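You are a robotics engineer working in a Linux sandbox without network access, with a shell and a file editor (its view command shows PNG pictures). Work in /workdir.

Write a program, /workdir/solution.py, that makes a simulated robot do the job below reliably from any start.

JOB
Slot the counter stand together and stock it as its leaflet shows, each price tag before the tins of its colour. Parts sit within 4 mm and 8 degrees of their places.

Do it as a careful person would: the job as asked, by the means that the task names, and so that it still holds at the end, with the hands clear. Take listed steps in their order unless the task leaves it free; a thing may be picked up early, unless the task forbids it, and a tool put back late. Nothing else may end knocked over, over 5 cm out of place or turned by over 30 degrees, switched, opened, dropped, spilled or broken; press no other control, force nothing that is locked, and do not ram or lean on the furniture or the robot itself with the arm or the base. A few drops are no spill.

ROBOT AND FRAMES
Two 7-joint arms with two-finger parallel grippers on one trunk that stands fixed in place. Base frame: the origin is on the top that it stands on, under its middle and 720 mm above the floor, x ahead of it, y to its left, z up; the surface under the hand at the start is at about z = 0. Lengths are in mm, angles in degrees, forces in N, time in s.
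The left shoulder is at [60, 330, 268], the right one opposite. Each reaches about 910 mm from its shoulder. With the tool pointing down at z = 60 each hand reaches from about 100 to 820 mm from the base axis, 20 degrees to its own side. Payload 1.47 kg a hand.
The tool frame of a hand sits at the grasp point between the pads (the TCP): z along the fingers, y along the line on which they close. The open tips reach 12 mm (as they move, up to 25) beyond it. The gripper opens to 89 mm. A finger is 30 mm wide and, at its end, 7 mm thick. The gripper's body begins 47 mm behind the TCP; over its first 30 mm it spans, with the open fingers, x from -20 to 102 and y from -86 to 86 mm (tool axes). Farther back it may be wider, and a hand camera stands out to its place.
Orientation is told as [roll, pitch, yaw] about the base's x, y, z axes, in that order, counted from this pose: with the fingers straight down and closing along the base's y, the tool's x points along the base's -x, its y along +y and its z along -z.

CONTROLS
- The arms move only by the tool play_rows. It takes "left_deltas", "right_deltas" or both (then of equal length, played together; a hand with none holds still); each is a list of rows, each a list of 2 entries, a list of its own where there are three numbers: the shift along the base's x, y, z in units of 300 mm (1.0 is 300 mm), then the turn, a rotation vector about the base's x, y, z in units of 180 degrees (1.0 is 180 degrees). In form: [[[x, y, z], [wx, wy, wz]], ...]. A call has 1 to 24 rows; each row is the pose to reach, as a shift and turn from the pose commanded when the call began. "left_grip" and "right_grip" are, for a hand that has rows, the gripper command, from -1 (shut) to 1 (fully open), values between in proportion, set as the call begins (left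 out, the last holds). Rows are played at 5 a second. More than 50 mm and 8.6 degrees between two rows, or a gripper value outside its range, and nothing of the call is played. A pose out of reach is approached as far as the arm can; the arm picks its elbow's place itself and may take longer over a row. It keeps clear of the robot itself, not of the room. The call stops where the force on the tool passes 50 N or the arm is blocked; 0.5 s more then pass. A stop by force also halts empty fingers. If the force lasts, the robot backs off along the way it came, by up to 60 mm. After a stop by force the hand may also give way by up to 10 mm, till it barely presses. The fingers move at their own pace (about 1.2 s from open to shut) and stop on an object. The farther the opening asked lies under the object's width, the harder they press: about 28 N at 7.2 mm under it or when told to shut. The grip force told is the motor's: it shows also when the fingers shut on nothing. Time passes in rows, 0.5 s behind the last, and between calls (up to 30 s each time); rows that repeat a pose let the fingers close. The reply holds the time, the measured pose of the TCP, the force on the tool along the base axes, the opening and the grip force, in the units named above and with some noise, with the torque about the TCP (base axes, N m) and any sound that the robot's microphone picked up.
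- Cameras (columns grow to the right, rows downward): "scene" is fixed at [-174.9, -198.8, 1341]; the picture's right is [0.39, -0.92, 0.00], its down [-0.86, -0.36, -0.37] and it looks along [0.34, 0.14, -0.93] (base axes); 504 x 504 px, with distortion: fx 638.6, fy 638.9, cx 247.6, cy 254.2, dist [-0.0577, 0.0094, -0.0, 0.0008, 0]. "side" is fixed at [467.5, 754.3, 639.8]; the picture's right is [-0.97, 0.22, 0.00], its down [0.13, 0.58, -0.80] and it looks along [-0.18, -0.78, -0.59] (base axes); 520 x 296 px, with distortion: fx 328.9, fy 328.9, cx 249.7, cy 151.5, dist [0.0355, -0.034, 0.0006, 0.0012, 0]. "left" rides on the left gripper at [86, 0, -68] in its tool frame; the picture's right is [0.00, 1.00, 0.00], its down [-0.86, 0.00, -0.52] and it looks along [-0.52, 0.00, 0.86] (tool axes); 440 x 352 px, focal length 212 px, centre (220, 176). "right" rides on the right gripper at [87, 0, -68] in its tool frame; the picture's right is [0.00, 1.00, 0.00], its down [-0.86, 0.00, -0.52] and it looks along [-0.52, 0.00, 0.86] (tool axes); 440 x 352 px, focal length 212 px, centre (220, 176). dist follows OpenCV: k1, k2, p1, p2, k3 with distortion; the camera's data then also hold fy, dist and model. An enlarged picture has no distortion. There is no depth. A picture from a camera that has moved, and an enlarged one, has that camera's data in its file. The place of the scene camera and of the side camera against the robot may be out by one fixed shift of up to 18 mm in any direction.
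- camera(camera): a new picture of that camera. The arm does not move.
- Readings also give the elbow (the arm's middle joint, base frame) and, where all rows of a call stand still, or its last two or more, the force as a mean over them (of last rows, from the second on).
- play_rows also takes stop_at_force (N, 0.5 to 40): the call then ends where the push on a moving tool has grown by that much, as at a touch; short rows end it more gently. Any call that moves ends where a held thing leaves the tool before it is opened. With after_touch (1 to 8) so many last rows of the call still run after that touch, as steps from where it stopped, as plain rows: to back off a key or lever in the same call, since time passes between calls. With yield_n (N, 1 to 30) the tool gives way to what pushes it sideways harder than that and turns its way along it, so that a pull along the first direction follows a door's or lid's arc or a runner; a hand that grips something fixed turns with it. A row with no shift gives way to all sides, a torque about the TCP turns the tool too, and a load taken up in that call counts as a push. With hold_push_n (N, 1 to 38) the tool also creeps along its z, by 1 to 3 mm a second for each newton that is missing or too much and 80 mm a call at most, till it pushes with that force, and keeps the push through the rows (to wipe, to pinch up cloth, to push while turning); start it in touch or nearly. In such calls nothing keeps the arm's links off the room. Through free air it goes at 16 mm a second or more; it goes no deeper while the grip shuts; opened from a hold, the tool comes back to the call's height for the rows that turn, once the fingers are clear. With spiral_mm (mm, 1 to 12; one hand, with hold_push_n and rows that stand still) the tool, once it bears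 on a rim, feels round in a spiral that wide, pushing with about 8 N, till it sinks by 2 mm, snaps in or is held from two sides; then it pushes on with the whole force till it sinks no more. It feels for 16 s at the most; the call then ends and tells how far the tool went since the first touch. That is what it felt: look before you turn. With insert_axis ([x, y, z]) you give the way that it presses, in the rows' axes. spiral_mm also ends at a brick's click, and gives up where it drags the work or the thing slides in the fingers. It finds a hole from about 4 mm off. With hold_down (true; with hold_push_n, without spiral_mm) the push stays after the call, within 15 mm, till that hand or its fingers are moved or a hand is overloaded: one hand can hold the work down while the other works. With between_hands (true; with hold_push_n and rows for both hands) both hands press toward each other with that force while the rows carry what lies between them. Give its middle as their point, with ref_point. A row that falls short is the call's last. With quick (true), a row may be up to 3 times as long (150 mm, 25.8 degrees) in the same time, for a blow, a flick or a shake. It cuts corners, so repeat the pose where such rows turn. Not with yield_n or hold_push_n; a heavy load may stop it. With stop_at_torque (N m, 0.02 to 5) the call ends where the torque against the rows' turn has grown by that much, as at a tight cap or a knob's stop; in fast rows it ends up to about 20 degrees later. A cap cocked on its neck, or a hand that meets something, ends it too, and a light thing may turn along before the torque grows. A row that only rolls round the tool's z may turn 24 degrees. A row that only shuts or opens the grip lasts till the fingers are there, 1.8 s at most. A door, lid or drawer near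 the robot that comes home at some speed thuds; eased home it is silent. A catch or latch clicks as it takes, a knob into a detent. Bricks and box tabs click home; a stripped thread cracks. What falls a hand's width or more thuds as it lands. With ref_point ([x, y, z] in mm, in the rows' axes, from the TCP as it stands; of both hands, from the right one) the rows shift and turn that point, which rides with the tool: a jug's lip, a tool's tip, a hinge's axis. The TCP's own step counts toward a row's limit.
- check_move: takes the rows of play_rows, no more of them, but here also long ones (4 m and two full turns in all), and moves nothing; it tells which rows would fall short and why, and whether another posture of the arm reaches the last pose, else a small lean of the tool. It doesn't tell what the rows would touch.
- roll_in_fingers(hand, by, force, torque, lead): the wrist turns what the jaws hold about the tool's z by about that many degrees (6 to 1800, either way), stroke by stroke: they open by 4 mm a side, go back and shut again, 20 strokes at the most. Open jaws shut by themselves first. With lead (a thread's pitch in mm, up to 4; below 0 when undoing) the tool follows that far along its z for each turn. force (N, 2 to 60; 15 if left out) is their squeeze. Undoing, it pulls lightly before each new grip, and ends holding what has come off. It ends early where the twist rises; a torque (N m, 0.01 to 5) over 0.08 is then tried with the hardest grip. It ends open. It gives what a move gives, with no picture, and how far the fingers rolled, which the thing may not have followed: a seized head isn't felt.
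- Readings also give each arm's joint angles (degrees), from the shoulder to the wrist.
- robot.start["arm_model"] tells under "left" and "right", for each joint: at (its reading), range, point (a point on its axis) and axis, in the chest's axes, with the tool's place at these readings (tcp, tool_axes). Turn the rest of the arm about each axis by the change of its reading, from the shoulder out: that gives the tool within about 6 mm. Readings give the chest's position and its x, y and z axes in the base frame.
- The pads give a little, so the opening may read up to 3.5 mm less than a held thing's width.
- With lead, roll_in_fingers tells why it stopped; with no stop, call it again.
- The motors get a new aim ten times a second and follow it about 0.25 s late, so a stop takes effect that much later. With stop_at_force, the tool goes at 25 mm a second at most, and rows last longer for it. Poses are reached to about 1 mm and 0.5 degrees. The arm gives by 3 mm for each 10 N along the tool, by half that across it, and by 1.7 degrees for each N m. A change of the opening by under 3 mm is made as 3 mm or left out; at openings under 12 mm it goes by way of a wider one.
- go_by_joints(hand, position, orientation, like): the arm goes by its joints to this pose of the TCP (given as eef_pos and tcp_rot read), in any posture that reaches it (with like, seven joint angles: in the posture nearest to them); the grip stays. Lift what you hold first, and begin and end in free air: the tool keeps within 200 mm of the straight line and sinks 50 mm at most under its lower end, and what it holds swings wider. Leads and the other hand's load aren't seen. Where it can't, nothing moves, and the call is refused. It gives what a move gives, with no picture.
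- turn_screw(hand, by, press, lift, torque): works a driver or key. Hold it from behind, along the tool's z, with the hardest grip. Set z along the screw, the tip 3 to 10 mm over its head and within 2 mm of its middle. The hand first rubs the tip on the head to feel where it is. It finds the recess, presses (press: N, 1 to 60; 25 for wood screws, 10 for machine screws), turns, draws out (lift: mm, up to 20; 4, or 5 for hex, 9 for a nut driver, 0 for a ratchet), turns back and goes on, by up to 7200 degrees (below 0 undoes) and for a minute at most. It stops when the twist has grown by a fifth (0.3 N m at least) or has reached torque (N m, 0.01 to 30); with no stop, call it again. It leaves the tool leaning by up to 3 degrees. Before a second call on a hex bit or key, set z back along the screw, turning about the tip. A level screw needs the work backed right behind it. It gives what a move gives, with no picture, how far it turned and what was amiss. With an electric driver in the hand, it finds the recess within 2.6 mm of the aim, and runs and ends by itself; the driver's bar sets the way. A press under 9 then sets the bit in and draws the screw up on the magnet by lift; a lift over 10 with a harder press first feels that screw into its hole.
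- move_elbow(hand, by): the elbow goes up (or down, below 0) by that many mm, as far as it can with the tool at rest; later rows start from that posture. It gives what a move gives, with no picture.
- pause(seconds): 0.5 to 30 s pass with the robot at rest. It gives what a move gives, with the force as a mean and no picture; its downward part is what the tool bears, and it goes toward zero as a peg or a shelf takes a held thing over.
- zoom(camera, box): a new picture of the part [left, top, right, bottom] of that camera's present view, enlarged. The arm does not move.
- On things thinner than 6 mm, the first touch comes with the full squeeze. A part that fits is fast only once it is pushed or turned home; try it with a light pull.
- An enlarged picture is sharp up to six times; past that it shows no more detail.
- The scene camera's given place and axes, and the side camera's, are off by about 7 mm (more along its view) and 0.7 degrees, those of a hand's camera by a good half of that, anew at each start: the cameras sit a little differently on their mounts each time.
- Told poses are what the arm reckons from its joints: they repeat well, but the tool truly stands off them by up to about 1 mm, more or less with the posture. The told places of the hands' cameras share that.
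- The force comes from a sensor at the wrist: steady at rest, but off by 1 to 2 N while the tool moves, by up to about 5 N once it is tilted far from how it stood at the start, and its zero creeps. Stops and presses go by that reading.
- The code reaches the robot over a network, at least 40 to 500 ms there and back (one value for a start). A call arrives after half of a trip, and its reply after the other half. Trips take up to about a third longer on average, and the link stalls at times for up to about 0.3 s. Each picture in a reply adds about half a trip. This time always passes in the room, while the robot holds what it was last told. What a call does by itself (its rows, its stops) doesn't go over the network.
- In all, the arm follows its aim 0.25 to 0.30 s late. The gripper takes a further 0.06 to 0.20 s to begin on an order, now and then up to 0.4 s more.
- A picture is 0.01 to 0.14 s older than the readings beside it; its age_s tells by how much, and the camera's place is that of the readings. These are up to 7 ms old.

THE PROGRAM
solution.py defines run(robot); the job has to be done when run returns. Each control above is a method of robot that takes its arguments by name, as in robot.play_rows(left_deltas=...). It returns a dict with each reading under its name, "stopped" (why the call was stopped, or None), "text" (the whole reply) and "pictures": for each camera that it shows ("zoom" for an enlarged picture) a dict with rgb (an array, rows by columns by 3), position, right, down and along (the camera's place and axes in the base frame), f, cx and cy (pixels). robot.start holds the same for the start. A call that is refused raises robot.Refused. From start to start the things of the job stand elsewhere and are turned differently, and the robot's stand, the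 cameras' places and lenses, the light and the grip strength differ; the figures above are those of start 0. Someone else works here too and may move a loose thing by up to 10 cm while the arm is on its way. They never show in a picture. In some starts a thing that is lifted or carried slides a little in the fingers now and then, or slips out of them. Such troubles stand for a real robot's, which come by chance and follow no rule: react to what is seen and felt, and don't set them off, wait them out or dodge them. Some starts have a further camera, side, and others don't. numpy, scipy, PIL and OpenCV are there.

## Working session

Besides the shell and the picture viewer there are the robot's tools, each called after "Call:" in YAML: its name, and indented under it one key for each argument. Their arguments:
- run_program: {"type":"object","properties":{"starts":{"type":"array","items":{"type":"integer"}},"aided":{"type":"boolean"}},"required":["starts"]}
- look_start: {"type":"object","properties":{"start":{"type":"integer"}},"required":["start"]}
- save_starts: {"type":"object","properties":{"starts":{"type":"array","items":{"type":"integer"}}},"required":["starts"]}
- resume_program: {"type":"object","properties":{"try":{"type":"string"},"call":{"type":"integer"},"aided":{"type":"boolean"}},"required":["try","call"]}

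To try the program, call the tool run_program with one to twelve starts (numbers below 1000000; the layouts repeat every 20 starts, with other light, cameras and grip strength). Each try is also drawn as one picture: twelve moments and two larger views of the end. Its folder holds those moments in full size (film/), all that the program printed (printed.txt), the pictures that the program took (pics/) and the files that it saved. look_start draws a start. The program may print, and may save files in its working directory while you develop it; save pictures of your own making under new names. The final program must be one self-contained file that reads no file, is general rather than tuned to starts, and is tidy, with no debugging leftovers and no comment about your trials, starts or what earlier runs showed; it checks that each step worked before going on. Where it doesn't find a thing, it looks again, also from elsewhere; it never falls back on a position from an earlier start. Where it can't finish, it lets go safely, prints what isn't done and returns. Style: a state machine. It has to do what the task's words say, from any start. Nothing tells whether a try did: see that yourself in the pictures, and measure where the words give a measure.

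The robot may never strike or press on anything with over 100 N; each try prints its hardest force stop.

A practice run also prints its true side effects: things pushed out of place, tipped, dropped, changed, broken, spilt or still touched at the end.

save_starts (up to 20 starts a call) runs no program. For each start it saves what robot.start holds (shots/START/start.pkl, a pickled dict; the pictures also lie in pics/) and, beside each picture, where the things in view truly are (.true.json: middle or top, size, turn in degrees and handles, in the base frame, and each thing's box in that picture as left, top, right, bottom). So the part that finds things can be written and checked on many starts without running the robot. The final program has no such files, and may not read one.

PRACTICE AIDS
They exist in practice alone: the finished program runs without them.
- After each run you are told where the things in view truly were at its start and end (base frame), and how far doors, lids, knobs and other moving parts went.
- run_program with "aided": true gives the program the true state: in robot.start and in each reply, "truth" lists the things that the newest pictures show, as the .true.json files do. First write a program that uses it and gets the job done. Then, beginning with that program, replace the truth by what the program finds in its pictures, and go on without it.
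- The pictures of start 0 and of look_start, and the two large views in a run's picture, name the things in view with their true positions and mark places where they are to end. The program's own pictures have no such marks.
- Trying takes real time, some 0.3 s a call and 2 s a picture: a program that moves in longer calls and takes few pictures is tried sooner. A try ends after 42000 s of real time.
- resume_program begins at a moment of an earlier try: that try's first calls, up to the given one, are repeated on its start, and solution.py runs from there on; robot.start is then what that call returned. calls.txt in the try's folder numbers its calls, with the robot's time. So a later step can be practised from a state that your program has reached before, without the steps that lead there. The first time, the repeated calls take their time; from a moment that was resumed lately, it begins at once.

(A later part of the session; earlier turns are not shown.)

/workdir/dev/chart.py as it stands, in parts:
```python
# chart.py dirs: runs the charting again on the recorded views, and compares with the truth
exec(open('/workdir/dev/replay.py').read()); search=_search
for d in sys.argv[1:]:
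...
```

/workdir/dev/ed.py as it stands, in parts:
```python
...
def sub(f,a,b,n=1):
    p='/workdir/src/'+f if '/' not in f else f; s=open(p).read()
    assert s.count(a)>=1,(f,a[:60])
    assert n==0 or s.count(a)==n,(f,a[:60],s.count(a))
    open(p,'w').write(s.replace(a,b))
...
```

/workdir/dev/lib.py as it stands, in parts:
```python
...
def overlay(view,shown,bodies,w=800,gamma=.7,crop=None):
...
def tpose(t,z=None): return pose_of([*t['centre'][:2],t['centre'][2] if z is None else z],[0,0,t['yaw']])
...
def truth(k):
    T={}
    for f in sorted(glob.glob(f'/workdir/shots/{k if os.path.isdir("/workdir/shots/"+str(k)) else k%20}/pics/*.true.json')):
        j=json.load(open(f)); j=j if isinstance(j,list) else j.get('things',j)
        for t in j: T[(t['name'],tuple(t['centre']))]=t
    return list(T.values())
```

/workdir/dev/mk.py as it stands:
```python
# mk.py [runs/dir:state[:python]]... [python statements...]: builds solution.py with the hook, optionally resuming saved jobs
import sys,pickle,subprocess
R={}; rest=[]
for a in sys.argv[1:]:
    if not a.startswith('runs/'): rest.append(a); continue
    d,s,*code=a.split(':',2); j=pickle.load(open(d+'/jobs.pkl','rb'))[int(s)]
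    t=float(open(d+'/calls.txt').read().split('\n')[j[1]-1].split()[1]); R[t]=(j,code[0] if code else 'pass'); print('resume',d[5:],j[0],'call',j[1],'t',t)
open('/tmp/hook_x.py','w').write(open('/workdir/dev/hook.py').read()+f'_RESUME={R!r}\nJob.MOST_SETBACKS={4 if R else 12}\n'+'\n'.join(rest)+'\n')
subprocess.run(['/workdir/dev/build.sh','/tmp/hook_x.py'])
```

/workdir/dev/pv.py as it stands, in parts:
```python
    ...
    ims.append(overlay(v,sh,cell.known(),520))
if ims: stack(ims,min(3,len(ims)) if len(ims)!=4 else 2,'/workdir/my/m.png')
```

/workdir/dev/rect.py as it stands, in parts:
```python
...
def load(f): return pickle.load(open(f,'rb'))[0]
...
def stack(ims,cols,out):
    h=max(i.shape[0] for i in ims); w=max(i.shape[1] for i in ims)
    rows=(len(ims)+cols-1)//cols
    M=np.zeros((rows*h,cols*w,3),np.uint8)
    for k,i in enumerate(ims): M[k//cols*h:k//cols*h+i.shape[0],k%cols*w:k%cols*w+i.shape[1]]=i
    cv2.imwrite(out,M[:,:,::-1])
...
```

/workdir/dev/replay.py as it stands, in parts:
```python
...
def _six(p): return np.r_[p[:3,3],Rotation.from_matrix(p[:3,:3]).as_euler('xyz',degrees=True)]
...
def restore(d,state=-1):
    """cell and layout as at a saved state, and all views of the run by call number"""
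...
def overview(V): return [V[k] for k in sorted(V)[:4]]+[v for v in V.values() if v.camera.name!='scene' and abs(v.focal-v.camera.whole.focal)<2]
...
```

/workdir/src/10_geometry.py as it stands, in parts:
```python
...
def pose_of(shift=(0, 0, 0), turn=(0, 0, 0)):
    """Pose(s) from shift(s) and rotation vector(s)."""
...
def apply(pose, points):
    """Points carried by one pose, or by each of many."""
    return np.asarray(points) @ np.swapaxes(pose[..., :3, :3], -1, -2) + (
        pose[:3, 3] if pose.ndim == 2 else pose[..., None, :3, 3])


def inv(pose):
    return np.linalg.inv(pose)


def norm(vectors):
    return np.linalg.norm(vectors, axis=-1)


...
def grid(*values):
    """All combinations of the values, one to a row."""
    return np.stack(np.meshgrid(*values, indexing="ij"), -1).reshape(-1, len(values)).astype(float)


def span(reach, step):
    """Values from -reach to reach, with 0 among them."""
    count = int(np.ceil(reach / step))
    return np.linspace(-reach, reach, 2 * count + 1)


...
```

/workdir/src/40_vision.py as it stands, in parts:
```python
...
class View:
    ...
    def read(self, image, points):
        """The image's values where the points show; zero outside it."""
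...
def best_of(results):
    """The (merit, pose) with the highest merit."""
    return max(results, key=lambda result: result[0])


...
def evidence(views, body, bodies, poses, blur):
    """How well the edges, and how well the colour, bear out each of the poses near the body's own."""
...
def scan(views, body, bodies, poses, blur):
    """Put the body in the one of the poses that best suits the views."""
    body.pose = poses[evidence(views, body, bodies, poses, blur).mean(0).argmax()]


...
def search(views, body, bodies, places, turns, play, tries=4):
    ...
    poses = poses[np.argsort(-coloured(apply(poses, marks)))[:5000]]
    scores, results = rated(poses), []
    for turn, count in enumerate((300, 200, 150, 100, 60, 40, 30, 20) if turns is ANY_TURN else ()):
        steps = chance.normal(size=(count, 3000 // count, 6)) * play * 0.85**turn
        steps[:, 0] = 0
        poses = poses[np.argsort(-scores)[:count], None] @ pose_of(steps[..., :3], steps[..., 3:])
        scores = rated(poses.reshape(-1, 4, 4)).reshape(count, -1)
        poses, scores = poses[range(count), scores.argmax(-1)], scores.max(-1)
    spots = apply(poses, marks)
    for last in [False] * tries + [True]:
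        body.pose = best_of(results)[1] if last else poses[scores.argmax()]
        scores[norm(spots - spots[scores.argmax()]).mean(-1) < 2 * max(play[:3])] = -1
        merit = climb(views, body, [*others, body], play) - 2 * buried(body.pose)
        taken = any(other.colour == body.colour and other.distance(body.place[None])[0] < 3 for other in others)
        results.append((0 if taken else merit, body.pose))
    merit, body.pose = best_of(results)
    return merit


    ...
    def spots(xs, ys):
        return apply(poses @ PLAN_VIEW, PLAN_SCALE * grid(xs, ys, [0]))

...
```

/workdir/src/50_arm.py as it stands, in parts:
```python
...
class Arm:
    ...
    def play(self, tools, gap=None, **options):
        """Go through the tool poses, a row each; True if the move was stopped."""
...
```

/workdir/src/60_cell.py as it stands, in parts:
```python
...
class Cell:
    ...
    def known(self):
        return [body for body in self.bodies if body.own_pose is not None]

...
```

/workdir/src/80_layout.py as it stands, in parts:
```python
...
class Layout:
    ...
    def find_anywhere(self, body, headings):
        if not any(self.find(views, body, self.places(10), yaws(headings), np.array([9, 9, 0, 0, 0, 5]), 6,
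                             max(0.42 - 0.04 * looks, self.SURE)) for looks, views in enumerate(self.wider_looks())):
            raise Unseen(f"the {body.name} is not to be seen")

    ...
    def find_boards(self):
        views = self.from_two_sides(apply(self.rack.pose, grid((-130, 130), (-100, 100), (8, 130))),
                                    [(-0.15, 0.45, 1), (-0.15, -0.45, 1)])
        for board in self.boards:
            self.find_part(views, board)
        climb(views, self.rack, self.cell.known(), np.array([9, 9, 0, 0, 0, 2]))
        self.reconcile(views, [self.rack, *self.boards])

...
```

```bash
cd /workdir && cat dev/replay.py dev/lib.py dev/ed.py dev/build.sh; cat src/30_kinematics.py; ls -la runs/031_start51 runs/031_start47 runs/031_start54; du -sh runs; df -h /workdir
```

```text
# usage: replay.py runs/dir [extra.py ...]; replays the recorded replies through the current source
exec(open('/workdir/dev/lib.py').read())
def unpack(r):
    r=dict(r); r['pictures']={k:{**p,'rgb':cv2.imdecode(p['rgb'],-1)} for k,p in r['pictures'].items()}; return r
class End(BaseException): pass
class Fake:
    class Refused(Exception): pass
    def __init__(s,d,stop=None): s.calls=pickle.load(open(d+'/calls.pkl','rb'))[:stop]; s.start=unpack(s.calls[0][2]); s.i=0
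    def __getattr__(s,name):
        def f(**kw):
            s.i+=1
            if s.i>=len(s.calls): raise End('end of record')
            n,k,r=s.calls[s.i]
            if n!=name: raise End(f'call {s.i}: {name} but recorded {n}')
            if isinstance(r,str): raise s.Refused(r)
            return unpack(r)
        return f
def note(*a): pass
def _six(p): return np.r_[p[:3,3],Rotation.from_matrix(p[:3,:3]).as_euler('xyz',degrees=True)]
six=_six
def restore(d,state=-1):
    """cell and layout as at a saved state, and all views of the run by call number"""
    f=Fake(d); cell=Cell(f); lay=Layout(cell); label,n,cams,bodies=pickle.load(open(d+'/states.pkl','rb'))[state]; V={}; st=None
    for k,(p,c) in cams.items(): cell.cameras[k].pose,cell.cameras[k].cast=p,c
    at=dict(cell.readings)
    for i,(name,kw,r) in enumerate(f.calls):
        if isinstance(r,str): continue
        cell.readings.update(r)
        if i<n: at=dict(cell.readings)
        if name!='zoom': st=None; continue
        if st is None or st.camera.name!=kw['camera']: st=cell.station(kw['camera'])
        V[i]=View(st,unpack(r)['pictures']['zoom']) if i<n+30 else None
    cell.readings=at; cell.keep_out=[HEAD]
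    for b,(name,p,based) in zip(cell.bodies,bodies):
        b.pose=p
        if based: b.rest_on(lay.foot)
    return cell,lay,V
_search=search
def search(views,body,*a,**k):
    t=time.process_time(); m=_search(views,body,*a,**k); print('search',body.name,len(views),'merit %.2f'%m,six(body.pose).round(1),(np.array(support(views,body,[*{*a[0],body}]))*100).round(),'cpu %.1f'%(time.process_time()-t)); return m
def overview(V): return [V[k] for k in sorted(V)[:4]]+[v for v in V.values() if v.camera.name!='scene' and abs(v.focal-v.camera.whole.focal)<2]
def set_truth(lay,k):
    T=truth(k); used=set()
    for b in lay.parts:
        w=b.name.split()
        t=[t for t in T if w[0] in t['name'] and t['name'].endswith(w[1]) and id(t) not in used][0]; used.add(id(t))
        b.pose=tpose(t,np.mean(t['foot_top_z'])); b.t=t
import glob,pickle,sys,time,os
sys.path.insert(0,'/workdir/dev')
from rect import stack
for f in sorted(glob.glob('/workdir/src/*.py')): exec(compile(open(f).read(),f,'exec'))
np.set_printoptions(suppress=True,precision=2,linewidth=170)
def six(p): return np.r_[p[:3,3],turn_of(p)]
def overlay(view,shown,bodies,w=800,gamma=.7,crop=None):
    im=(255*(np.clip(view.rgb,0,255)/255)**gamma).astype(np.uint8); o=np.zeros(2)
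    if crop is not None:
        px=view.pixels(crop); lo=np.clip(px.min(0)-10,0,view.size-20).astype(int); hi=np.clip(px.max(0)+10,lo+20,view.size).astype(int); im=im[lo[1]:hi[1],lo[0]:hi[0]]; o=lo
    s=w/max(im.shape[:2]); im=cv2.resize(im,None,fx=s,fy=s,interpolation=cv2.INTER_CUBIC if s>1 else cv2.INTER_AREA)
    for b in shown:
        d,_,ok=view.match(b,bodies,0.8)
        for p,k in zip((view.pixels(apply(b.pose,d))-o+.5)*s-.5,ok): cv2.circle(im,tuple(int(v) for v in np.rint(p*8)),6,(0,255,0) if k else (255,0,255),-1,cv2.LINE_AA,3)
    return im
def tpose(t,z=None): return pose_of([*t['centre'][:2],t['centre'][2] if z is None else z],[0,0,t['yaw']])
import json
def support(views, body, bodies):
    """What shares of the body's edges and of its skin the views bear out, and what share they see."""
    edges = np.concatenate([view.match(body, bodies, 0.8)[2] for view in views])
    skin = apply(body.pose, body.shape.skin)
    colour = np.concatenate([view.read(view.likeness(body.colour), skin[view.sees(skin, bodies, body)])
                             for view in views])
    return edges.sum() / max(len(edges), 1), colour.sum() / max(len(colour), 1), len(edges) / len(body.shape.dots)


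def truth(k):
    T={}
    for f in sorted(glob.glob(f'/workdir/shots/{k if os.path.isdir("/workdir/shots/"+str(k)) else k%20}/pics/*.true.json')):
        j=json.load(open(f)); j=j if isinstance(j,list) else j.get('things',j)
        for t in j: T[(t['name'],tuple(t['centre']))]=t
    return list(T.values())
import sys
def sub(f,a,b,n=1):
    p='/workdir/src/'+f if '/' not in f else f; s=open(p).read()
    assert s.count(a)>=1,(f,a[:60])
    assert n==0 or s.count(a)==n,(f,a[:60],s.count(a))
    open(p,'w').write(s.replace(a,b))
def between(f,a,b,new):
    p='/workdir/src/'+f if '/' not in f else f; s=open(p).read(); assert s.count(a)==1,(f,a,s.count(a)); i=s.index(a); j=s.index(b,i+len(a)) if b else len(s)
    open(p,'w').write(s[:i]+new+s[j:])
#!/bin/bash
cd /workdir; cat src/*.py "$@" > solution.py; python3 -c "import ast;ast.parse(open('solution.py').read())"; wc -l solution.py
# -------------------------------------------------------------- kinematics

HANDS = ("left", "right")
SENSE = {"left": -1, "right": 1}
DOWN = np.diag([-1.0, 1, -1, 1])
UPPER_ARM, FOREARM, WRIST = (52.5, 0, 293), (-77.5, 0, 342.5), (-76, 0, 247)
JOINTS_LOW = np.array([-150, -100, -1, 35, -110, 18, -160])
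JOINTS_HIGH = np.array([150, 100, 1, 174, 110, 150, 160])
FULL_GAP, SELF_MARGIN = 89.0, 10.0

# Balls (x, y, z, radius) that enclose the left arm's links; the right arm is its mirror image.
LINK_BALLS = {
    0: [(0, 0, -262, 66), (0, 0, -205, 52), (0, 0, -155, 52), (0, 0, -105, 58), (0, -45, -65, 58),
        (0, 0, 0, 60)],
    1: [(0, -72, 0, 62), (0, -68, 60, 52), (0, -55, 110, 54), (0, 0, 115, 58), (0, 0, 165, 54)],
    2: [(0, 0, 210, 54), (25, 0, 250, 56), (52, 0, 293, 58)],
    3: [(0, 65, 0, 56), (-35, 65, 35, 54), (-70, 50, 70, 52), (-77, 0, 75, 54), (-77, 0, 120, 48),
        (-77, 0, 165, 48)],
    4: [(0, 0, -135, 48), (0, 0, -105, 48), (0, 55, -75, 36), (0, 70, -40, 38), (0, 58, 0, 46)],
    5: [(0, 10, 0, 46), (0, -20, 0, 46), (-40, 0, -10, 50), (-76, 0, -35, 48), (-76, 0, 5, 46),
        (-76, 0, 42, 46), (-76, 0, 82, 52)],
}


def shoulder(hand):
    return np.array([60, -330 * SENSE[hand], 268.0])


def link_poses(hand, joints):
    """Poses of the seven links for joint angles (..., 7); the last is the tool's."""
    joints = np.asarray(joints, float)
    origins = {0: shoulder(hand), 3: UPPER_ARM, 4: FOREARM, 6: WRIST}
    pose, poses = np.eye(4), []
    for index in range(7):
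        axis = Y if index % 2 else SENSE[hand] * Z
        turn = joints[..., index, None] + (180 if index == 6 else 0)
        pose = pose @ pose_of(origins.get(index, (0, 0, 0)), turn * axis)
        poses.append(pose)
    return poses


def arm_balls(hand, joints):
    poses = link_poses(hand, joints)
    middles = [apply(poses[link], np.array(balls)[:, :3] * [1, -SENSE[hand], 1])
               for link, balls in LINK_BALLS.items()]
    return np.concatenate(middles, -2), np.vstack(list(LINK_BALLS.values()))[:, 3]


def posture(hand, tools):
    """Joint angles, with the elbow on top, for tool poses (n, 4, 4); NaN if out of range."""
    along = tools[:, :3, 2]
    hub = tools[:, :3, 3] - WRIST[2] * along - shoulder(hand)
    upper, fore = norm(UPPER_ARM), norm(FOREARM)
    upper_crook, fore_crook = (np.arctan2(link[0], link[2]) for link in (UPPER_ARM, FOREARM))
    forward = unit(hub * [1, 1, 0])
    out = np.zeros_like(hub)
    for _ in range(25):
        out = unit(out + unit(forward - along * np.sum(forward * along, -1, keepdims=True)))
        wrist = hub + WRIST[0] * out
        reach = norm(wrist)
        swing = np.arctan2(wrist[:, 1], wrist[:, 0])
        rise = np.arccos(np.clip((upper**2 + reach**2 - fore**2) / (2 * upper * reach), -1, 1))
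        fold = np.arccos(np.clip((reach**2 - upper**2 - fore**2) / (2 * upper * fore), -1, 1))
        lean = np.arccos(wrist[:, 2] / reach) - rise - upper_crook
        bend = fold + upper_crook - fore_crook
        axes = Rotation.from_euler("ZY", np.column_stack([swing, lean + bend])).as_matrix()
        forward = axes[:, :, 2]
    hand_axes = np.swapaxes(axes, 1, 2) @ tools[:, :3, :3]
    twist = np.arctan2(hand_axes[:, 1, 2], hand_axes[:, 0, 2])
    nod = np.arccos(np.clip(hand_axes[:, 2, 2], -1, 1))
    roll = np.arctan2(-hand_axes[:, 2, 1], hand_axes[:, 2, 0])
    sense = SENSE[hand]
    joints = np.degrees(np.column_stack(
        [sense * swing, lean, 0 * lean, bend, sense * twist, nod, sense * roll]))
    good = ((joints >= JOINTS_LOW) & (joints <= JOINTS_HIGH)).all(-1)
    good &= norm(link_poses(hand, joints)[-1][:, :3, 3] - tools[:, :3, 3]) < 1
    joints[~good] = np.nan
    return joints


def tip_reach(gap):
    """How far the finger tips stand beyond the TCP at this opening."""
    return np.sqrt(54.7**2 - (gap / 2 - 9.5) ** 2) - 29.7


HOUSING = Shape([Solid(np.vstack([grid((-20, 31), (-46, 46), [-44]), grid((-23, 34), (-52, 52), [-58]),
                                  grid((-38, 38), (-46, 46), [-150])])),
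                 box((-55, -28), (-18, 18), (-118, -78))], step=6)
CAMERA_CASE = Shape([slab([(72, -78), (95, -64), (108, -84), (85, -97)], (-15, 15)),
                     slab([(34, -112), (34, -124), (84, -92), (79, -82)], (-6, 6))], step=6)


@lru_cache(maxsize=None)
def fingers(gap):
    tip, inner = tip_reach(gap), gap / 2
    knuckle_y = np.interp(gap, (0, 45, 89), (51, 70, 85))
    knuckle_z = np.interp(gap, (0, 22, 67, 89), (-33, -37, -53, -63))
    plate = [(-16, tip - 39), (-16, tip - 3), (-13, tip), (13, tip), (16, tip - 3), (16, tip - 39)]
    joint = [(inner + 2, tip - 39), (inner + 15, tip - 40), (inner + 16, tip - 50),
             (inner / 2 + 22, -48), (inner / 2 + 8, -48)]
    knuckle = [(inner + 14, tip - 42), (knuckle_y, knuckle_z), (knuckle_y, knuckle_z - 6),
               (48, knuckle_z - 26), (inner + 14, -48)]
    solids = []
    for side in (-1, 1):
        solids += [slab(plate, (side * inner, side * (inner + 6))),
                   box((-8.3, 8.3), (side * (inner + 6), side * (inner + 12.5)), (tip - 40, tip - 7.5)),
                   Solid([(x, side * y, z) for y, z in joint for x in (-16, 16)]),
                   Solid([(x, side * y, z) for y, z in knuckle for x in (-8, 8)])]
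    return Shape(solids, step=2.5)


@lru_cache(maxsize=None)
def gripper_balls(gap):
    """Small balls that cover the gripper's surface."""
    middles, radii = [], []
    for shape, cell, radius in ((fingers(gap), 4, 0.5), (HOUSING, 9, 3), (CAMERA_CASE, 9, 4)):
        _, kept = np.unique(np.floor(shape.feelers / cell), axis=0, return_index=True)
        middles.append(shape.feelers[kept])
        radii.append(np.full(len(kept), radius))
    return np.vstack(middles), np.concatenate(radii)


runs/031_start47:
total 33380
drwxr-xr-x  2 agent agent     4096 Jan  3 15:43 .
drwxr-xr-x 47 agent agent     4096 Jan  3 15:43 ..
-rw-r--r--  1 agent agent 32386888 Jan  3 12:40 calls.pkl
-rw-r--r--  1 agent agent     4513 Jan  1  1970 calls.txt
-rw-r--r--  1 agent agent  1255136 Jan  1  1970 film.png
-rw-r--r--  1 agent agent   349694 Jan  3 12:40 jobs.pkl
-rw-r--r--  1 agent agent    25611 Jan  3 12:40 log.txt
-rw-r--r--  1 agent agent      506 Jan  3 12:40 printed.txt
-rw-r--r--  1 agent agent   126145 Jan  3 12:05 solution.py
-rw-r--r--  1 agent agent     6836 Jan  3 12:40 states.pkl

runs/031_start51:
total 36972
drwxr-xr-x  2 agent agent     4096 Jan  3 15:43 .
drwxr-xr-x 47 agent agent     4096 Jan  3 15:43 ..
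-rw-r--r--  1 agent agent 35183343 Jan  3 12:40 calls.pkl
-rw-r--r--  1 agent agent     5019 Jan  1  1970 calls.txt
-rw-r--r--  1 agent agent  1320435 Jan  1  1970 film.png
-rw-r--r--  1 agent agent  1149384 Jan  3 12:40 jobs.pkl
-rw-r--r--  1 agent agent    24292 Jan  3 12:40 log.txt
-rw-r--r--  1 agent agent      724 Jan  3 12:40 printed.txt
-rw-r--r--  1 agent agent   126145 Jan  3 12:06 solution.py
-rw-r--r--  1 agent agent    26601 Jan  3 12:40 states.pkl

runs/031_start54:
total 23116
drwxr-xr-x  2 agent agent     4096 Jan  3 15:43 .
drwxr-xr-x 47 agent agent     4096 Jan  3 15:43 ..
-rw-r--r--  1 agent agent 21855917 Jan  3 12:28 calls.pkl
-rw-r--r--  1 agent agent     3758 Jan  1  1970 calls.txt
-rw-r--r--  1 agent agent  1310909 Jan  1  1970 film.png
-rw-r--r--  1 agent agent   323641 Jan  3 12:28 jobs.pkl
-rw-r--r--  1 agent agent    19318 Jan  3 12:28 log.txt
-rw-r--r--  1 agent agent      605 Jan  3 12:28 printed.txt
-rw-r--r--  1 agent agent   126145 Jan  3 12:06 solution.py
-rw-r--r--  1 agent agent     6477 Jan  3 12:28 states.pkl
562M	runs
Filesystem      Size  Used Avail Use% Mounted on
/dev/vda        252G  2.2G   80G   3% /
```

```bash
cd /workdir && cat > /tmp/t1.py <<'E'
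exec(open('/workdir/dev/replay.py').read()); _ECHO=True
d='runs/031_start51'
S=pickle.load(open(d+'/states.pkl','rb')); names=[s[0] for s in S]; c=names.index('choose'); cell,lay,V=restore(d,c); t0=time.process_time()
lay.overview=overview({k:v for k,v in V.items() if k<S[c-1][1]}); ks=[k for k in V if S[c-1][1]<=k<S[c][1]]
G=[[V[k] for k in g] for _,g in itertools.groupby(ks,lambda k:id(V[k].station))]; pairs=iter([G[-4]+G[-3],G[-2]+G[-1]])
views=G[-4]+G[-3]
lay.from_two_sides=lambda *a,**k:next(pairs); lay.wider_looks=lambda:[lay.overview]
for b in lay.boards: print('was',b.name,_six(b.pose).round(1))
for b in [lay.rack,lay.tray,*lay.parts]: b.pose=None
lay.find_anywhere(lay.rack,np.arange(-180,0,7.5)); lay.find_boards()
for b in lay.boards: print('is',b.name,_six(b.pose).round(1))
b=lay.boards[-1]; p=b.pose
poses=p@pose_of(np.outer(np.arange(-24,25,2),X)); e=evidence(views,b,cell.known(),poses,1.0); print(e.round(2))
stack([overlay(v,[b],cell.known(),520) for v in views],3,'/workdir/my/m.png')
E
python3 /tmp/t1.py 2>&1 | cut -c1-220
```

```text
was header board [354.8 323.6  86.    0.   -0.  -93.2]
was side board [310.9 326.3  65.5   0.1  -0.  -93.2]
was side board [266.8 328.8  65.5   0.    0.  -93.2]
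was middle board [222.7 331.2  32.2  -0.6   0.  -93.3]
was front board [179.  333.6  28.7  -0.1   0.  -93.3]
search board rack 13 merit 0.47 [266.7 329.5   0.    0.    0.  -93.3] [ 76.  58. 339.] cpu 14.8
search header board 8 merit 0.65 [354.6 323.1  85.7  -0.   -0.1 -93.3] [94. 85. 95.] cpu 5.3
search side board 8 merit 0.57 [310.9 325.8  65.7   0.3  -0.  -93.1] [87. 87. 96.] cpu 4.3
search side board 8 merit 0.62 [267.  328.8  65.6  -0.2   0.1 -93.3] [ 90.  78. 101.] cpu 4.2
search middle board 8 merit 0.44 [223.4 331.   32.5   0.1   0.1 -93.3] [95. 81. 88.] cpu 4.3
search middle board 8 merit 0.07 [179.  221.3   4.1 -89.8  -0.8  -0.1] [48.  2. 60.] cpu 4.1
search front board 8 merit 0.56 [184.1 320.8  29.   -0.1  -0.  -93.2] [59. 88. 96.] cpu 4.4
is header board [354.8 323.7  85.9   0.   -0.1 -93.3]
is side board [310.9 326.3  65.4   0.1  -0.  -93.2]
is side board [266.8 328.8  65.4  -0.   -0.  -93.3]
is middle board [222.7 331.3  32.1  -0.6  -0.  -93.3]
is front board [183.4 320.2  28.8  -0.4  -0.1 -93.2]
[[0.4  0.41 0.41 0.43 0.44 0.44 0.46 0.46 0.44 0.44 0.45 0.44 0.43 0.44 0.43 0.43 0.42 0.42 0.41 0.41 0.4  0.39 0.39 0.38 0.37]
 [0.77 0.78 0.79 0.8  0.83 0.84 0.84 0.85 0.86 0.85 0.85 0.86 0.86 0.84 0.83 0.83 0.82 0.79 0.78 0.79 0.76 0.74 0.73 0.73 0.7 ]]
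```

View /workdir/my/m.png

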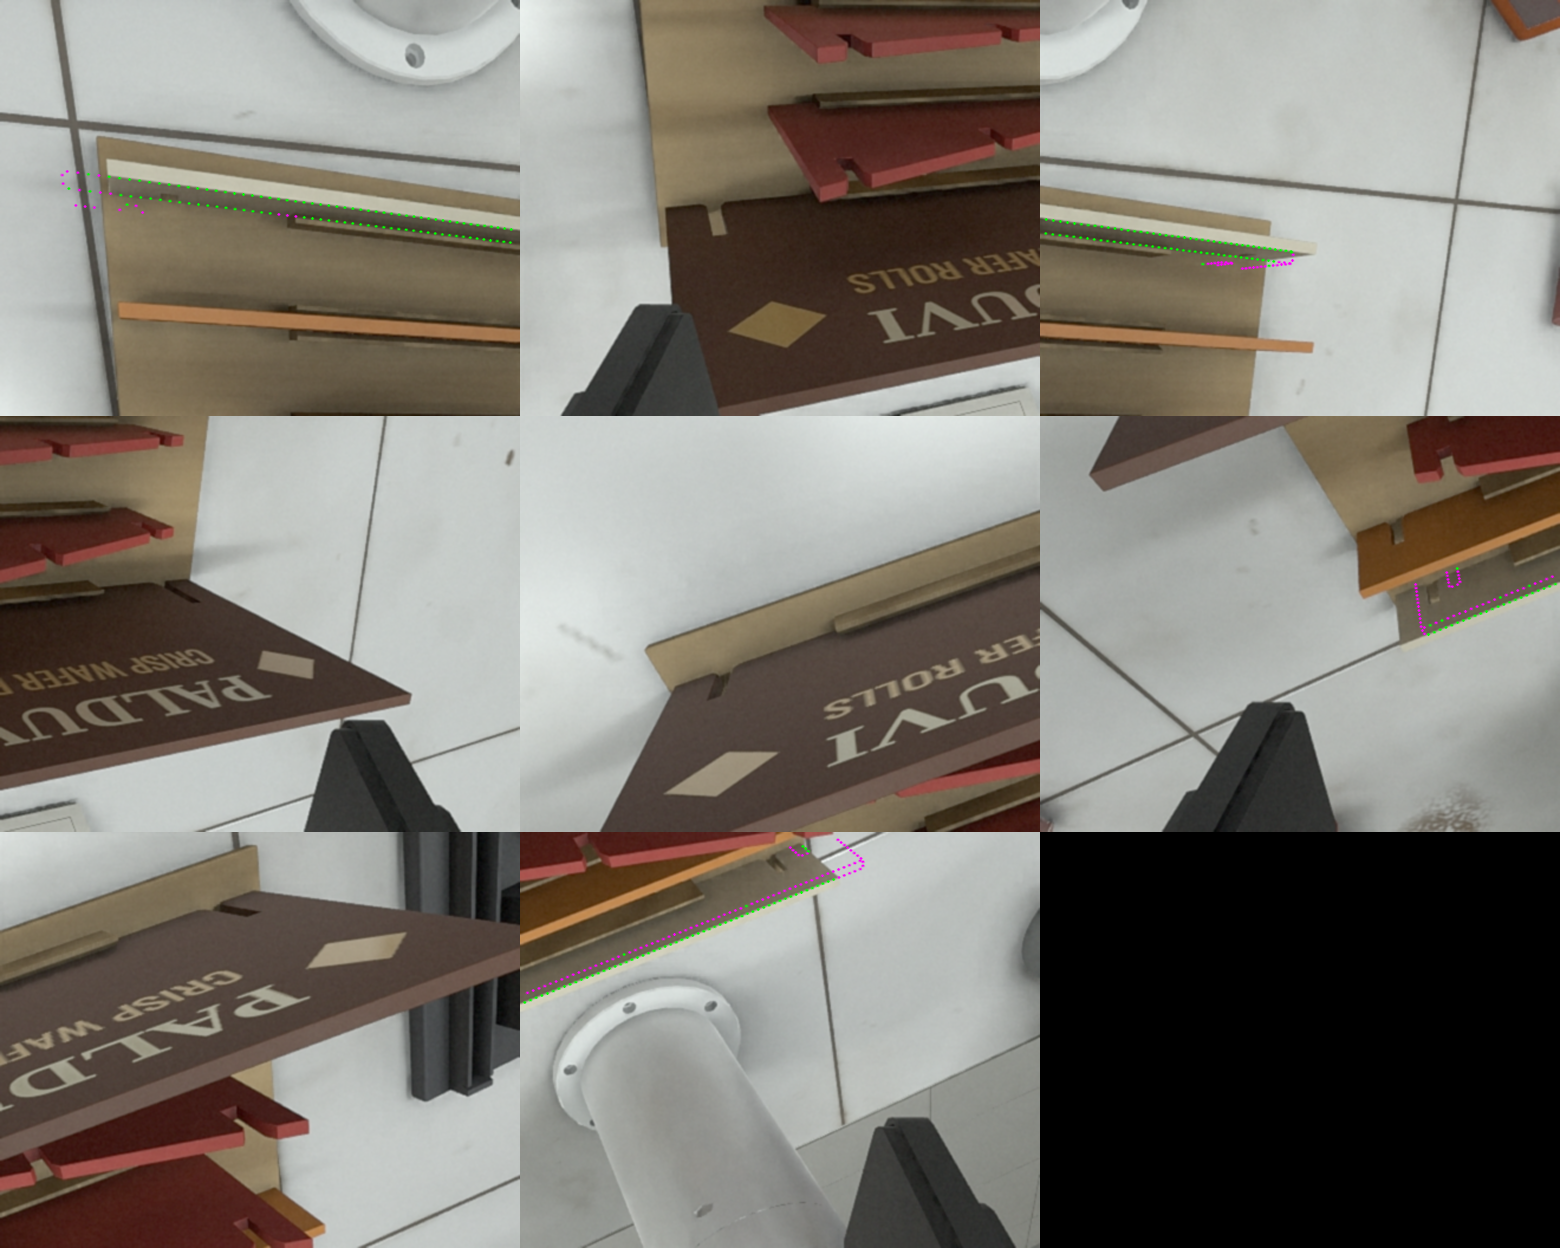

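```bash
cd /workdir && cat > /tmp/e.py <<'E'
exec(open('/workdir/dev/ed.py').read())
sub('40_vision.py','''    spots = apply(poses, marks)
    for last in [False] * tries + [True]:
        body.pose = best_of(results)[1] if last else poses[scores.argmax()]
        scores[norm(spots - spots[scores.argmax()]).mean(-1) < 2 * max(play[:3])] = -1
''','''    spots, sidesteps = apply(poses, marks), pose_of(play[:3] * grid(span(4, 0.4), span(3, 0.4), [0]))
    for last in [False] * tries + [True]:
        body.pose = best_of(results)[1] if last else poses[scores.argmax()]
        if last:
            scan(views, body, [*others, body], body.pose @ sidesteps, 0.3 * play[1])
        scores[norm(spots - spots[scores.argmax()]).mean(-1) < 2 * max(play[:3])] = -1
''')
E
python3 /tmp/e.py; python3 /tmp/t1.py 2>&1 | cut -c1-220 | tail -16
cat > /tmp/t2.py <<'E'
exec(open('/workdir/dev/lib.py').read())
for k in range(20):
    T=truth(k); r=[t for t in T if 'rack' in t['name']][0]; R=inv(tpose(r))
    print(k,[ (t['name'][:4],apply(R,t['centre'])[:2].round().tolist()) for t in T if t['name'].endswith('board')])
E
python3 /tmp/t2.py
```

```text
was middle board [222.7 331.2  32.2  -0.6   0.  -93.3]
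was front board [179.  333.6  28.7  -0.1   0.  -93.3]
search board rack 13 merit 0.47 [266.7 329.5   0.    0.    0.  -93.3] [ 76.  58. 339.] cpu 14.0
search header board 8 merit 0.65 [354.6 323.1  85.7  -0.   -0.1 -93.3] [94. 85. 95.] cpu 5.3
search side board 8 merit 0.57 [310.9 325.8  65.7   0.3  -0.  -93.1] [87. 87. 96.] cpu 4.1
search side board 8 merit 0.62 [267.  328.8  65.6  -0.2   0.1 -93.3] [ 90.  78. 101.] cpu 4.1
search middle board 8 merit 0.44 [223.4 331.   32.5   0.1   0.1 -93.3] [95. 81. 88.] cpu 4.3
search middle board 8 merit 0.07 [179.  221.3   4.1 -89.8  -0.8  -0.1] [48.  2. 60.] cpu 3.5
search front board 8 merit 0.65 [179.7 333.4  29.3  -0.1   0.1 -93.3] [ 94.  84. 110.] cpu 4.2
is header board [354.8 323.6  86.    0.   -0.1 -93.2]
is side board [310.8 326.3  65.5   0.1  -0.  -93.2]
is side board [266.8 328.7  65.5  -0.1  -0.  -93.3]
is middle board [222.6 331.2  32.2  -0.6  -0.  -93.3]
is front board [178.9 333.6  28.7  -0.1  -0.  -93.3]
[[0.47 0.48 0.48 0.49 0.5  0.5  0.5  0.51 0.52 0.55 0.55 0.57 0.62 0.58 0.55 0.55 0.53 0.52 0.51 0.5  0.5  0.5  0.48 0.48 0.48]
 [0.68 0.68 0.69 0.71 0.72 0.73 0.74 0.76 0.77 0.78 0.79 0.81 0.82 0.82 0.8  0.79 0.77 0.76 0.75 0.74 0.72 0.72 0.7  0.69 0.68]]Traceback (most recent call last):
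  File "/tmp/t2.py", line 3, in <module>
    T=truth(k); r=[t for t in T if 'rack' in t['name']][0]; R=inv(tpose(r))
                  ~~~~~~~~~~~~~~~~~~~~~~~~~~~~~~~~~~~~~^^^
IndexError: list index out of range
```

```bash
cd /workdir && python3 dev/mk.py && cat dev/sm.py dev/lg.sh
```

```text
2565 solution.py
# sm.py dirs: one line per move
import sys,re
for d in sys.argv[1:]:
    o=''; print('--',d); st=0
    for l in open(d+'/log.txt'):
        l=re.sub(r'\s+',' ',l).replace('[ ','[').replace(' ]',']').replace('. ',' ').replace('.]',']').replace('-0 ','0 ').strip(); w=l.split()
        if l.startswith('=='): st=w[1]
        if l.startswith('MOVE'): print(o); o=f'{st} {w[1][:3]}{w[2][:3]} {w[3][0]}{w[5]}'
        elif l.startswith('confirm'): o+=' c'+w[3][1:]
        elif l.startswith('gauge'): g=w[3][1:]
        elif l.startswith('hold err'): o+=' h'+g+l[9:]
        elif l.startswith('depth'): o+=' d%.1f'%float(w[1])
        elif l.startswith('sits'):
            v=[float(x) for x in re.findall(r'-?[\d.]+',l[l.index('['):])]; o+=' %s%.1f'%('s' if 'True' in l else 'NOT',sum(x*x for x in v[:3])**.5)
        elif l.startswith('!!'): o+=f' !{st}'+l[10:]
        elif l.startswith('DROP'): o+=' DROP'
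        elif l.startswith('==') and w[2] in('ease_off','hand_over','inspect'): o+=' '+w[2].upper()+st
    print(o)
#!/bin/bash
# lg.sh dir [from state] [to state] [width]: notes without the plain moves
awk "/^== ${2:-0} /,/^== ${3:-99999} /" $1/log.txt | grep -v '^# [0-9]* zoom' | grep -v '^# [0-9]* \(go_b\|play\).*\] *\(OFF [0-9]*\)\? *$' | grep -v '^== [0-9]* \(grasp\|carry\|lower\|release\|check\|recover\|reach\|aim\|slide\)' | sed 's/stopped in row.*the for.*/STOP/; s/\[ */[/g; s/ *\]/]/g; s/\. / /g; s/\.\]/]/g; s/ board//g; s/strawberry/str/g; s/vanilla/van/g; s/pandan/pan/g; s/ cpu.*//; s/-0 /0 /g' | tr -s ' ' | cut -c1-${4:-130}
```

Call:
run_program:
  starts: [47,51,54]

```text
start 47: the program ran to its end; ended at 1360 s after 697 calls; force stops 0; side effects: none; picture: runs/033_start47/film.png
truly, at the start (base frame, mm): stand foot middle [350.0, -34.0, 27.0], turned -91.0 degrees; sloping side board middle [315.0, 240.0, 65.0], turned -90.0 degrees; sloping side board middle [359.0, 240.0, 65.0], turned -90.0 degrees; low front board middle [227.0, 240.0, 28.0], turned -90.0 degrees; middle board middle [271.0, 240.0, 32.0], turned -90.0 degrees; header board middle [403.0, 240.0, 86.0], turned -90.0 degrees; strawberry price tag middle [202.0, -382.0, 26.0], turned -94.0 degrees; strawberry wafer tin middle [274.0, -311.0, 52.0], turned -94.0 degrees; strawberry wafer tin middle [343.0, -392.0, 52.0], turned -94.0 degrees; pandan price tag middle [212.0, -230.0, 26.0], turned -94.0 degrees; pandan wafer tin middle [269.0, -386.0, 52.0], turned -94.0 degrees; pandan wafer tin middle [354.0, -240.0, 52.0], turned -94.0 degrees; vanilla price tag middle [227.0, -358.0, 18.0], turned 88.0 degrees; vanilla wafer tin middle [279.0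, -235.0, 52.0], turned -94.0 degrees; vanilla wafer tin middle [349.0, -316.0, 52.0], turned -94.0 degrees; left full carton flap middle [234.0, -755.0, 402.0], turned to 243.0 degrees (shut 0.0, open 190.0)
truly, at the end (base frame, mm): stand foot middle [350.0, -34.0, 27.0], turned -91.0 degrees; sloping side board middle [351.0, 71.0, 69.0], turned -1.0 degrees; sloping side board middle [349.0, -139.0, 69.0], turned -1.0 degrees; low front board middle [284.0, -33.0, 48.0], turned -91.0 degrees; middle board middle [350.0, -34.0, 75.0], turned -91.0 degrees; header board middle [417.0, -34.0, 138.0], turned -91.0 degrees; strawberry price tag middle [285.0, 30.0, 60.0], turned -91.0 degrees; strawberry wafer tin middle [317.0, 30.0, 60.0], turned -95.0 degrees; strawberry wafer tin middle [383.0, 28.0, 93.0], turned -115.0 degrees; pandan price tag middle [284.0, -30.0, 60.0], turned -91.0 degrees; pandan wafer tin middle [382.0, -34.0, 93.0], turned -95.0 degrees; pandan wafer tin middle [316.0, -32.0, 60.0], turned -94.0 degrees; vanilla price tag middle [283.0, -93.0, 60.0], turned -91.0 degrees; vanilla wafer tin middle [315.0, -94.0, 60.0], turned -95.0 degrees; vanilla wafer tin middle [383.0, -96.0, 93.0], turned -40.0 degrees; left full carton flap middle [234.0, -755.0, 402.0], turned to 243.0 degrees (shut 0.0, open 190.0)
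truly, parts that move: left full carton flap turns from 0 (shut) to 190 (open) degrees: 243 at the start, 243 to 243 on the way, 243 at the end; cardboard liner flap turns from 0 (shut) to 93 (open) degrees: 93 at the start, 93 to 93 on the way, 93 at the end
Setback: go_by_joints was refused: it found no way there; nothing moved.
The stand is built and stocked.

start 51: the program ran to its end; ended at 762 s after 382 calls; force stops 0; side effects: none; picture: runs/033_start51/film.png
truly, at the start (base frame, mm): stand foot middle [322.0, 2.0, 27.0], turned 92.0 degrees; sloping side board middle [266.0, 329.0, 65.0], turned -93.0 degrees; sloping side board middle [310.0, 326.0, 65.0], turned -93.0 degrees; low front board middle [179.0, 334.0, 28.0], turned -93.0 degrees; middle board middle [223.0, 331.0, 32.0], turned -93.0 degrees; header board middle [354.0, 324.0, 86.0], turned -93.0 degrees; strawberry price tag middle [165.0, -358.0, 26.0], turned -89.0 degrees; strawberry wafer tin middle [230.0, -281.0, 52.0], turned -89.0 degrees; strawberry wafer tin middle [307.0, -355.0, 52.0], turned -89.0 degrees; pandan price tag middle [146.0, -138.0, 10.0], turned -128.0 degrees; pandan wafer tin middle [232.0, -357.0, 52.0], turned -89.0 degrees; pandan wafer tin middle [303.0, -203.0, 52.0], turned -89.0 degrees; vanilla price tag middle [163.0, -282.0, 26.0], turned -89.0 degrees; vanilla wafer tin middle [228.0, -205.0, 52.0], turned -89.0 degrees; vanilla wafer tin middle [305.0, -279.0, 52.0], turned -89.0 degrees; strawberry wafer multipack middle [454.0, -404.0, 257.0], turned 86.0 degrees
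truly, at the end (base frame, mm): stand foot middle [322.0, 2.0, 27.0], turned 92.0 degrees; sloping side board middle [326.0, -101.0, 69.0], turned -178.0 degrees; sloping side board middle [318.0, 108.0, 69.0], turned -178.0 degrees; low front board middle [388.0, 5.0, 48.0], turned 92.0 degrees; middle board middle [322.0, 3.0, 74.0], turned 92.0 degrees; header board middle [256.0, 1.0, 138.0], turned 92.0 degrees; strawberry price tag middle [390.0, -54.0, 60.0], turned 92.0 degrees; strawberry wafer tin middle [230.0, -281.0, 52.0], turned -89.0 degrees; strawberry wafer tin middle [307.0, -355.0, 52.0], turned -89.0 degrees; pandan price tag middle [146.0, -138.0, 10.0], turned -128.0 degrees; pandan wafer tin middle [232.0, -357.0, 52.0], turned -89.0 degrees; pandan wafer tin middle [303.0, -203.0, 52.0], turned -89.0 degrees; vanilla price tag middle [163.0, -282.0, 26.0], turned -89.0 degrees; vanilla wafer tin middle [228.0, -205.0, 52.0], turned -89.0 degrees; vanilla wafer tin middle [305.0, -279.0, 52.0], turned -89.0 degrees; left full carton flap middle [184.0, -705.0, 402.0], turned to 243.0 degrees (shut 0.0, open 190.0)
truly, parts that move: left full carton flap turns from 0 (shut) to 190 (open) degrees: 243 at the start, 243 to 243 on the way, 243 at the end
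Setback: go_by_joints was refused: it found no way there; nothing moved.
Setback: go_by_joints was refused: it found no way there; nothing moved.
Setback: go_by_joints was refused: it found no way there; nothing moved.
Setback: the right arm has no free way.
Setback: the right arm has no free way.
Setback: the right arm has no free way.
Setback: the right arm has no free way.
Setback: the right arm has no free way.
Setback: the right arm has no free way.
Setback: the right arm has no free way.
Setback: the right arm has no free way.
Setback: go_by_joints was refused: it found no way there; nothing moved.
Not done: pandan tag, vanilla tag, strawberry tin, pandan tin, vanilla tin, strawberry tin, pandan tin, vanilla tin

start 54: the program ran to its end; ended at 1265 s after 668 calls; force stops 0; side effects: none; picture: runs/033_start54/film.png
truly, at the start (base frame, mm): stand foot middle [326.0, 8.0, 27.0], turned -84.0 degrees; sloping side board middle [316.0, 315.0, 65.0], turned -95.0 degrees; sloping side board middle [360.0, 311.0, 65.0], turned -95.0 degrees; low front board middle [228.0, 322.0, 28.0], turned -95.0 degrees; middle board middle [272.0, 318.0, 32.0], turned -95.0 degrees; header board middle [404.0, 307.0, 86.0], turned -95.0 degrees; strawberry price tag middle [205.0, -329.0, 17.0], turned -90.0 degrees; strawberry wafer tin middle [263.0, -278.0, 52.0], turned -128.0 degrees; strawberry wafer tin middle [362.0, -356.0, 52.0], turned -90.0 degrees; pandan price tag middle [220.0, -204.0, 26.0], turned -90.0 degrees; pandan wafer tin middle [287.0, -356.0, 52.0], turned -90.0 degrees; pandan wafer tin middle [362.0, -204.0, 52.0], turned -90.0 degrees; vanilla price tag middle [302.0, -192.0, 18.0], turned -89.0 degrees; vanilla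 wafer tin middle [260.0, -201.0, 52.0], turned 0.0 degrees; vanilla wafer tin middle [362.0, -280.0, 52.0], turned -90.0 degrees; strawberry wafer multipack middle [501.0, -406.0, 257.0], turned 87.0 degrees
truly, at the end (base frame, mm): stand foot middle [326.0, 8.0, 27.0], turned -84.0 degrees; sloping side board middle [315.0, 112.0, 69.0], turned 6.0 degrees; sloping side board middle [337.0, -96.0, 69.0], turned 6.0 degrees; low front board middle [261.0, 1.0, 48.0], turned -84.0 degrees; middle board middle [327.0, 8.0, 74.0], turned -84.0 degrees; header board middle [392.0, 14.0, 138.0], turned -84.0 degrees; strawberry price tag middle [255.0, 62.0, 60.0], turned 96.0 degrees; strawberry wafer tin middle [352.0, 73.0, 93.0], turned -121.0 degrees; strawberry wafer tin middle [288.0, 65.0, 60.0], turned -66.0 degrees; pandan price tag middle [261.0, 2.0, 60.0], turned 96.0 degrees; pandan wafer tin middle [359.0, 12.0, 93.0], turned -85.0 degrees; pandan wafer tin middle [294.0, 5.0, 60.0], turned -84.0 degrees; vanilla price tag middle [268.0, -60.0, 60.0], turned 96.0 degrees; vanilla wafer tin middle [366.0, -50.0, 93.0], turned 6.0 degrees; vanilla wafer tin middle [300.0, -57.0, 60.0], turned -85.0 degrees; left full carton flap middle [234.0, -705.0, 402.0], turned to 243.0 degrees (shut 0.0, open 190.0)
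truly, parts that move: cardboard liner flap turns from 0 (shut) to 93 (open) degrees: 93 at the start, 93 to 93 on the way, 93 at the end; left full carton flap turns from 0 (shut) to 190 (open) degrees: 243 at the start, 243 to 243 on the way, 243 at the end
The stand is built and stocked.
```

```bash
cd /workdir && python3 dev/sm.py runs/033_start47 runs/033_start51 runs/033_start54 | cut -c1-260; tail -qn1 runs/033_*/log.txt; ls -la runs/033_start51
```

```text
-- runs/033_start47
 c.51 c.56 c.54 c.52 c.58 c.39
3 sidboa l35 c.58 h.67[-5.7 -0.5 -1.1 0 0.2 0.2] d-0.1 s0.5
12 heaboa l91 c.42 d-0.1 c.58
19 sidboa l58 c.65 h.70[2.1 0.3 3 0.1 0.3 0.1] d0.3 s0.6
28 heaboa l33 c.58
30 heaboa l33 c.45 h.48[-2.8 0 2 -0.1 -0.2 0.1] d0.5 NOT4.0
39 heaboa r24 c.54 h.55[-0.8 0.9 1.5 0.1 -0.1 0.2] d-0.4 s0.7
47 midboa r35 c.56 !51 go_by_joints was refused: it found no way there; nothing moved h.58[-0.9 -1 1.6 0.6 0.1 0.1] d-0.1 s0.5
59 froboa r44 c.65 h.55[2.6 -1.3 -0.2 -0.3 -0.1 0.3] d-2.1 NOT4.9
68 froboa r28 c.53 h.59[2.4 1 3.8 -0.1 -0.5 0] d-0.0 s0.4
76 strtag r68 c.70
78 strtag r73 c.75 h.65[-0.9 0.9 0.4 0.1 0.3 -0.1] d-0.8 NOT5.4 c.80
87 strtag r28 c.82 h.65[1.9 1 -2.7 0.1 0.8 0.3] d0.4 s1.6
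96 pantag r54 c.80 h.58[-2 -1.1 1.1 -0.1 0.1 0.1] d-0.2 s1.5 c.67
105 pantin r50 c.59 d0.6 c.59 c.67
112 vantag r71 c.60 h.65[-0.1 -1 -0.2 0.1 -2.2 0.2] d-0.3 s1.0
121 strtin r58 c.64 h.44[0.4 0.5 0.4 -1.2 0.2 -0.1] d2.1 NOT3.3
130 strtin l56 c.83 h.62[-0.7 0.1 -1.6 -0.1 0.3 0.1] d0.5 s0.5
138 pantin r85 c.60 h.46[0.6 -0.6 1.3 -1.1 0.4 -0.1] d-0.4 s1.3
147 vantin l103 c.80 h.63[0 1.2 -1.3 0.4 0 -0.3] d-1.4 s1.7
156 strtin l57 c.68 h.58[0.7 1.3 -2.3 -1 0.2 0.1] d-0.2 s1.0
165 pantin r75 c.62 h.61[0.4 -0.6 0.7 -1.1 0.8 -0.5] d-1.4 s1.4
174 vantin r87 c.56 h.60[0.9 0.2 -0.1 -1.2 0.4 -0] d-1.2 s2.0 INSPECT184 s1.2 s0.5 s1.1 s0.5 s0.4 s0.7 s2.0 s1.2 s1.3 s1.6 s1.5 s1.4 s1.5 s1.8
-- runs/033_start51
 c.55 c.61 c.52 c.58 c.57 c.50
3 sidboa r35 c.56 h.70[0.2 0.3 -0.3 0 0 -0] d-0.2 s0.5
12 heaboa l91 c.49 d-0.0 c.46
19 sidboa l58 c.71 h.71[0.1 -0.4 -0.5 0.2 -0.3 -0.1] d-0.1 s0.3
28 heaboa l32 c.53 h.64[-1.4 0.6 -4.1 0.1 0 -0] d0.7 s1.1
37 midboa r63 c.65 h.63[0.7 0.5 0.8 0.3 0.4 0] EASE_OFF43 h.63[0.1 0.3 0 0.1 -0.1 0] d-0.2 s0.4
49 froboa l111 c.46 h.47[-0.7 -0.6 -5.9 -0.4 -4.2 0] d0.6 s1.1
58 strtag r100 c.84 !61 go_by_joints was refused: it found no way there; nothing moved !63 go_by_joints was refused: it found no way there; nothing moved !65 go_by_joints was refused: it found no way there; nothing moved d0.2 c.81 c.80
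71 strtag r45 c.77 !74 the right arm has no free way !76 the right arm has no free way !78 the right arm has no free way d-1.1 c.76 c.79
84 strtag r53 c.76 !87 the right arm has no free way !89 the right arm has no free way !91 the right arm has no free way d-0.5 c.79 c.76
97 strtag r76 c.83 !100 the right arm has no free way !102 the right arm has no free way h.68[-3.4 0.3 1 0.1 0.8 0.1] d0.0 s2.1 !110 go_by_joints was refused: it found no way there; nothing moved
-- runs/033_start54
 c.63 c.63 c.54 c.64 c.59 c.49
3 sidboa l35 c.74 h.74[-0.1 0.3 0.1 -0.1 -0.3 -0.1] d-0.1 s0.5
12 heaboa l91 c.52 d-1.1 c.50
19 sidboa l58 c.71 h.77[0.7 -0.1 0.7 -0.1 0.1 0.4] d0.2 s0.7
28 heaboa l32 c.60 h.64[-1.8 -0.3 1.7 0.2 -0.2 0.2] d0.3 s0.9
37 midboa r35 c.62 h.71[0.4 -0.4 -0.5 0.2 0.1 0.1] d-0.1 s0.7
46 froboa r71 c.66 h.55[1.7 -0.6 0.7 -0.4 -0.2 0.1] d0.7 s0.9 c.81
55 strtin r54 c.65 d0.1 c.61 c.80
62 pantin r55 c.74 d0.1 c.69 c.80
69 strtag l104 c.66 d0.3 c.77 c.79
76 strtag l26 c.78 h.74[0.7 -0.2 -0.5 -0.2 0.6 0.3] d0.2 s1.0
85 pantag r119 c.84 h.56[0 -0.6 -0.2 0.2 0 -0] d0.7 s0.8 c.77
94 vantin r52 c.68 d-0.6 c.64 c.76
101 vantag r53 c.76 h.62[1.3 0.4 1.2 0 0.4 0.1] d0.4 s1.2
110 strtin r57 c.72 h.47[0.6 -1.9 1.5 -0.6 0 -0.1] d0.1 s1.0
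119 pantin r76 c.74 h.61[0.5 -1.1 0.9 0.5 0 0.3] d-0.1 s0.4
128 vantin r76 c.61 h.62[0.3 -0.9 1.5 -0.5 0.5 -0.1] d-0.1 s0.6
137 strtin l66 c.77 h.63[0.1 0.4 -0.4 0 0.3 -0] d-0.3 s0.9
146 pantin l87 c.66 h.65[0.5 0.3 0.6 0.1 -0.5 0.2] d-0.0 s0.4
155 vantin l82 c.73 h.65[0.5 1.1 -0.2 -0.4 -0.1 -0.1] d0.3 s0.5 INSPECT165 s0.6 s0.6 s2.2 s0.4 s0.6 s1.1 s1.0 s1.2 s0.5 s0.4 s0.5 s1.0 s0.3 s0.6
rss 603 cpu 337
rss 585 cpu 253
rss 589 cpu 370
total 32008
drwxr-xr-x  4 agent agent     4096 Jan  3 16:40 .
drwxr-xr-x 50 agent agent     4096 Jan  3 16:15 ..
-rw-r--r--  1 agent agent 28267740 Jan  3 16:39 calls.pkl
-rw-r--r--  1 agent agent     7946 Jan  1  1970 calls.txt
drwxr-xr-x  2 agent agent     4096 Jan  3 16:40 film
-rw-r--r--  1 agent agent  1343985 Jan  1  1970 film.png
-rw-r--r--  1 agent agent  2833258 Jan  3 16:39 jobs.pkl
-rw-r--r--  1 agent agent    48213 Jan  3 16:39 log.txt
drwxr-xr-x  2 agent agent    12288 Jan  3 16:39 pics
-rw-r--r--  1 agent agent      728 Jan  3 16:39 printed.txt
-rw-r--r--  1 agent agent   128054 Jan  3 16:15 solution.py
-rw-r--r--  1 agent agent   103289 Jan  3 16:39 states.pkl
```

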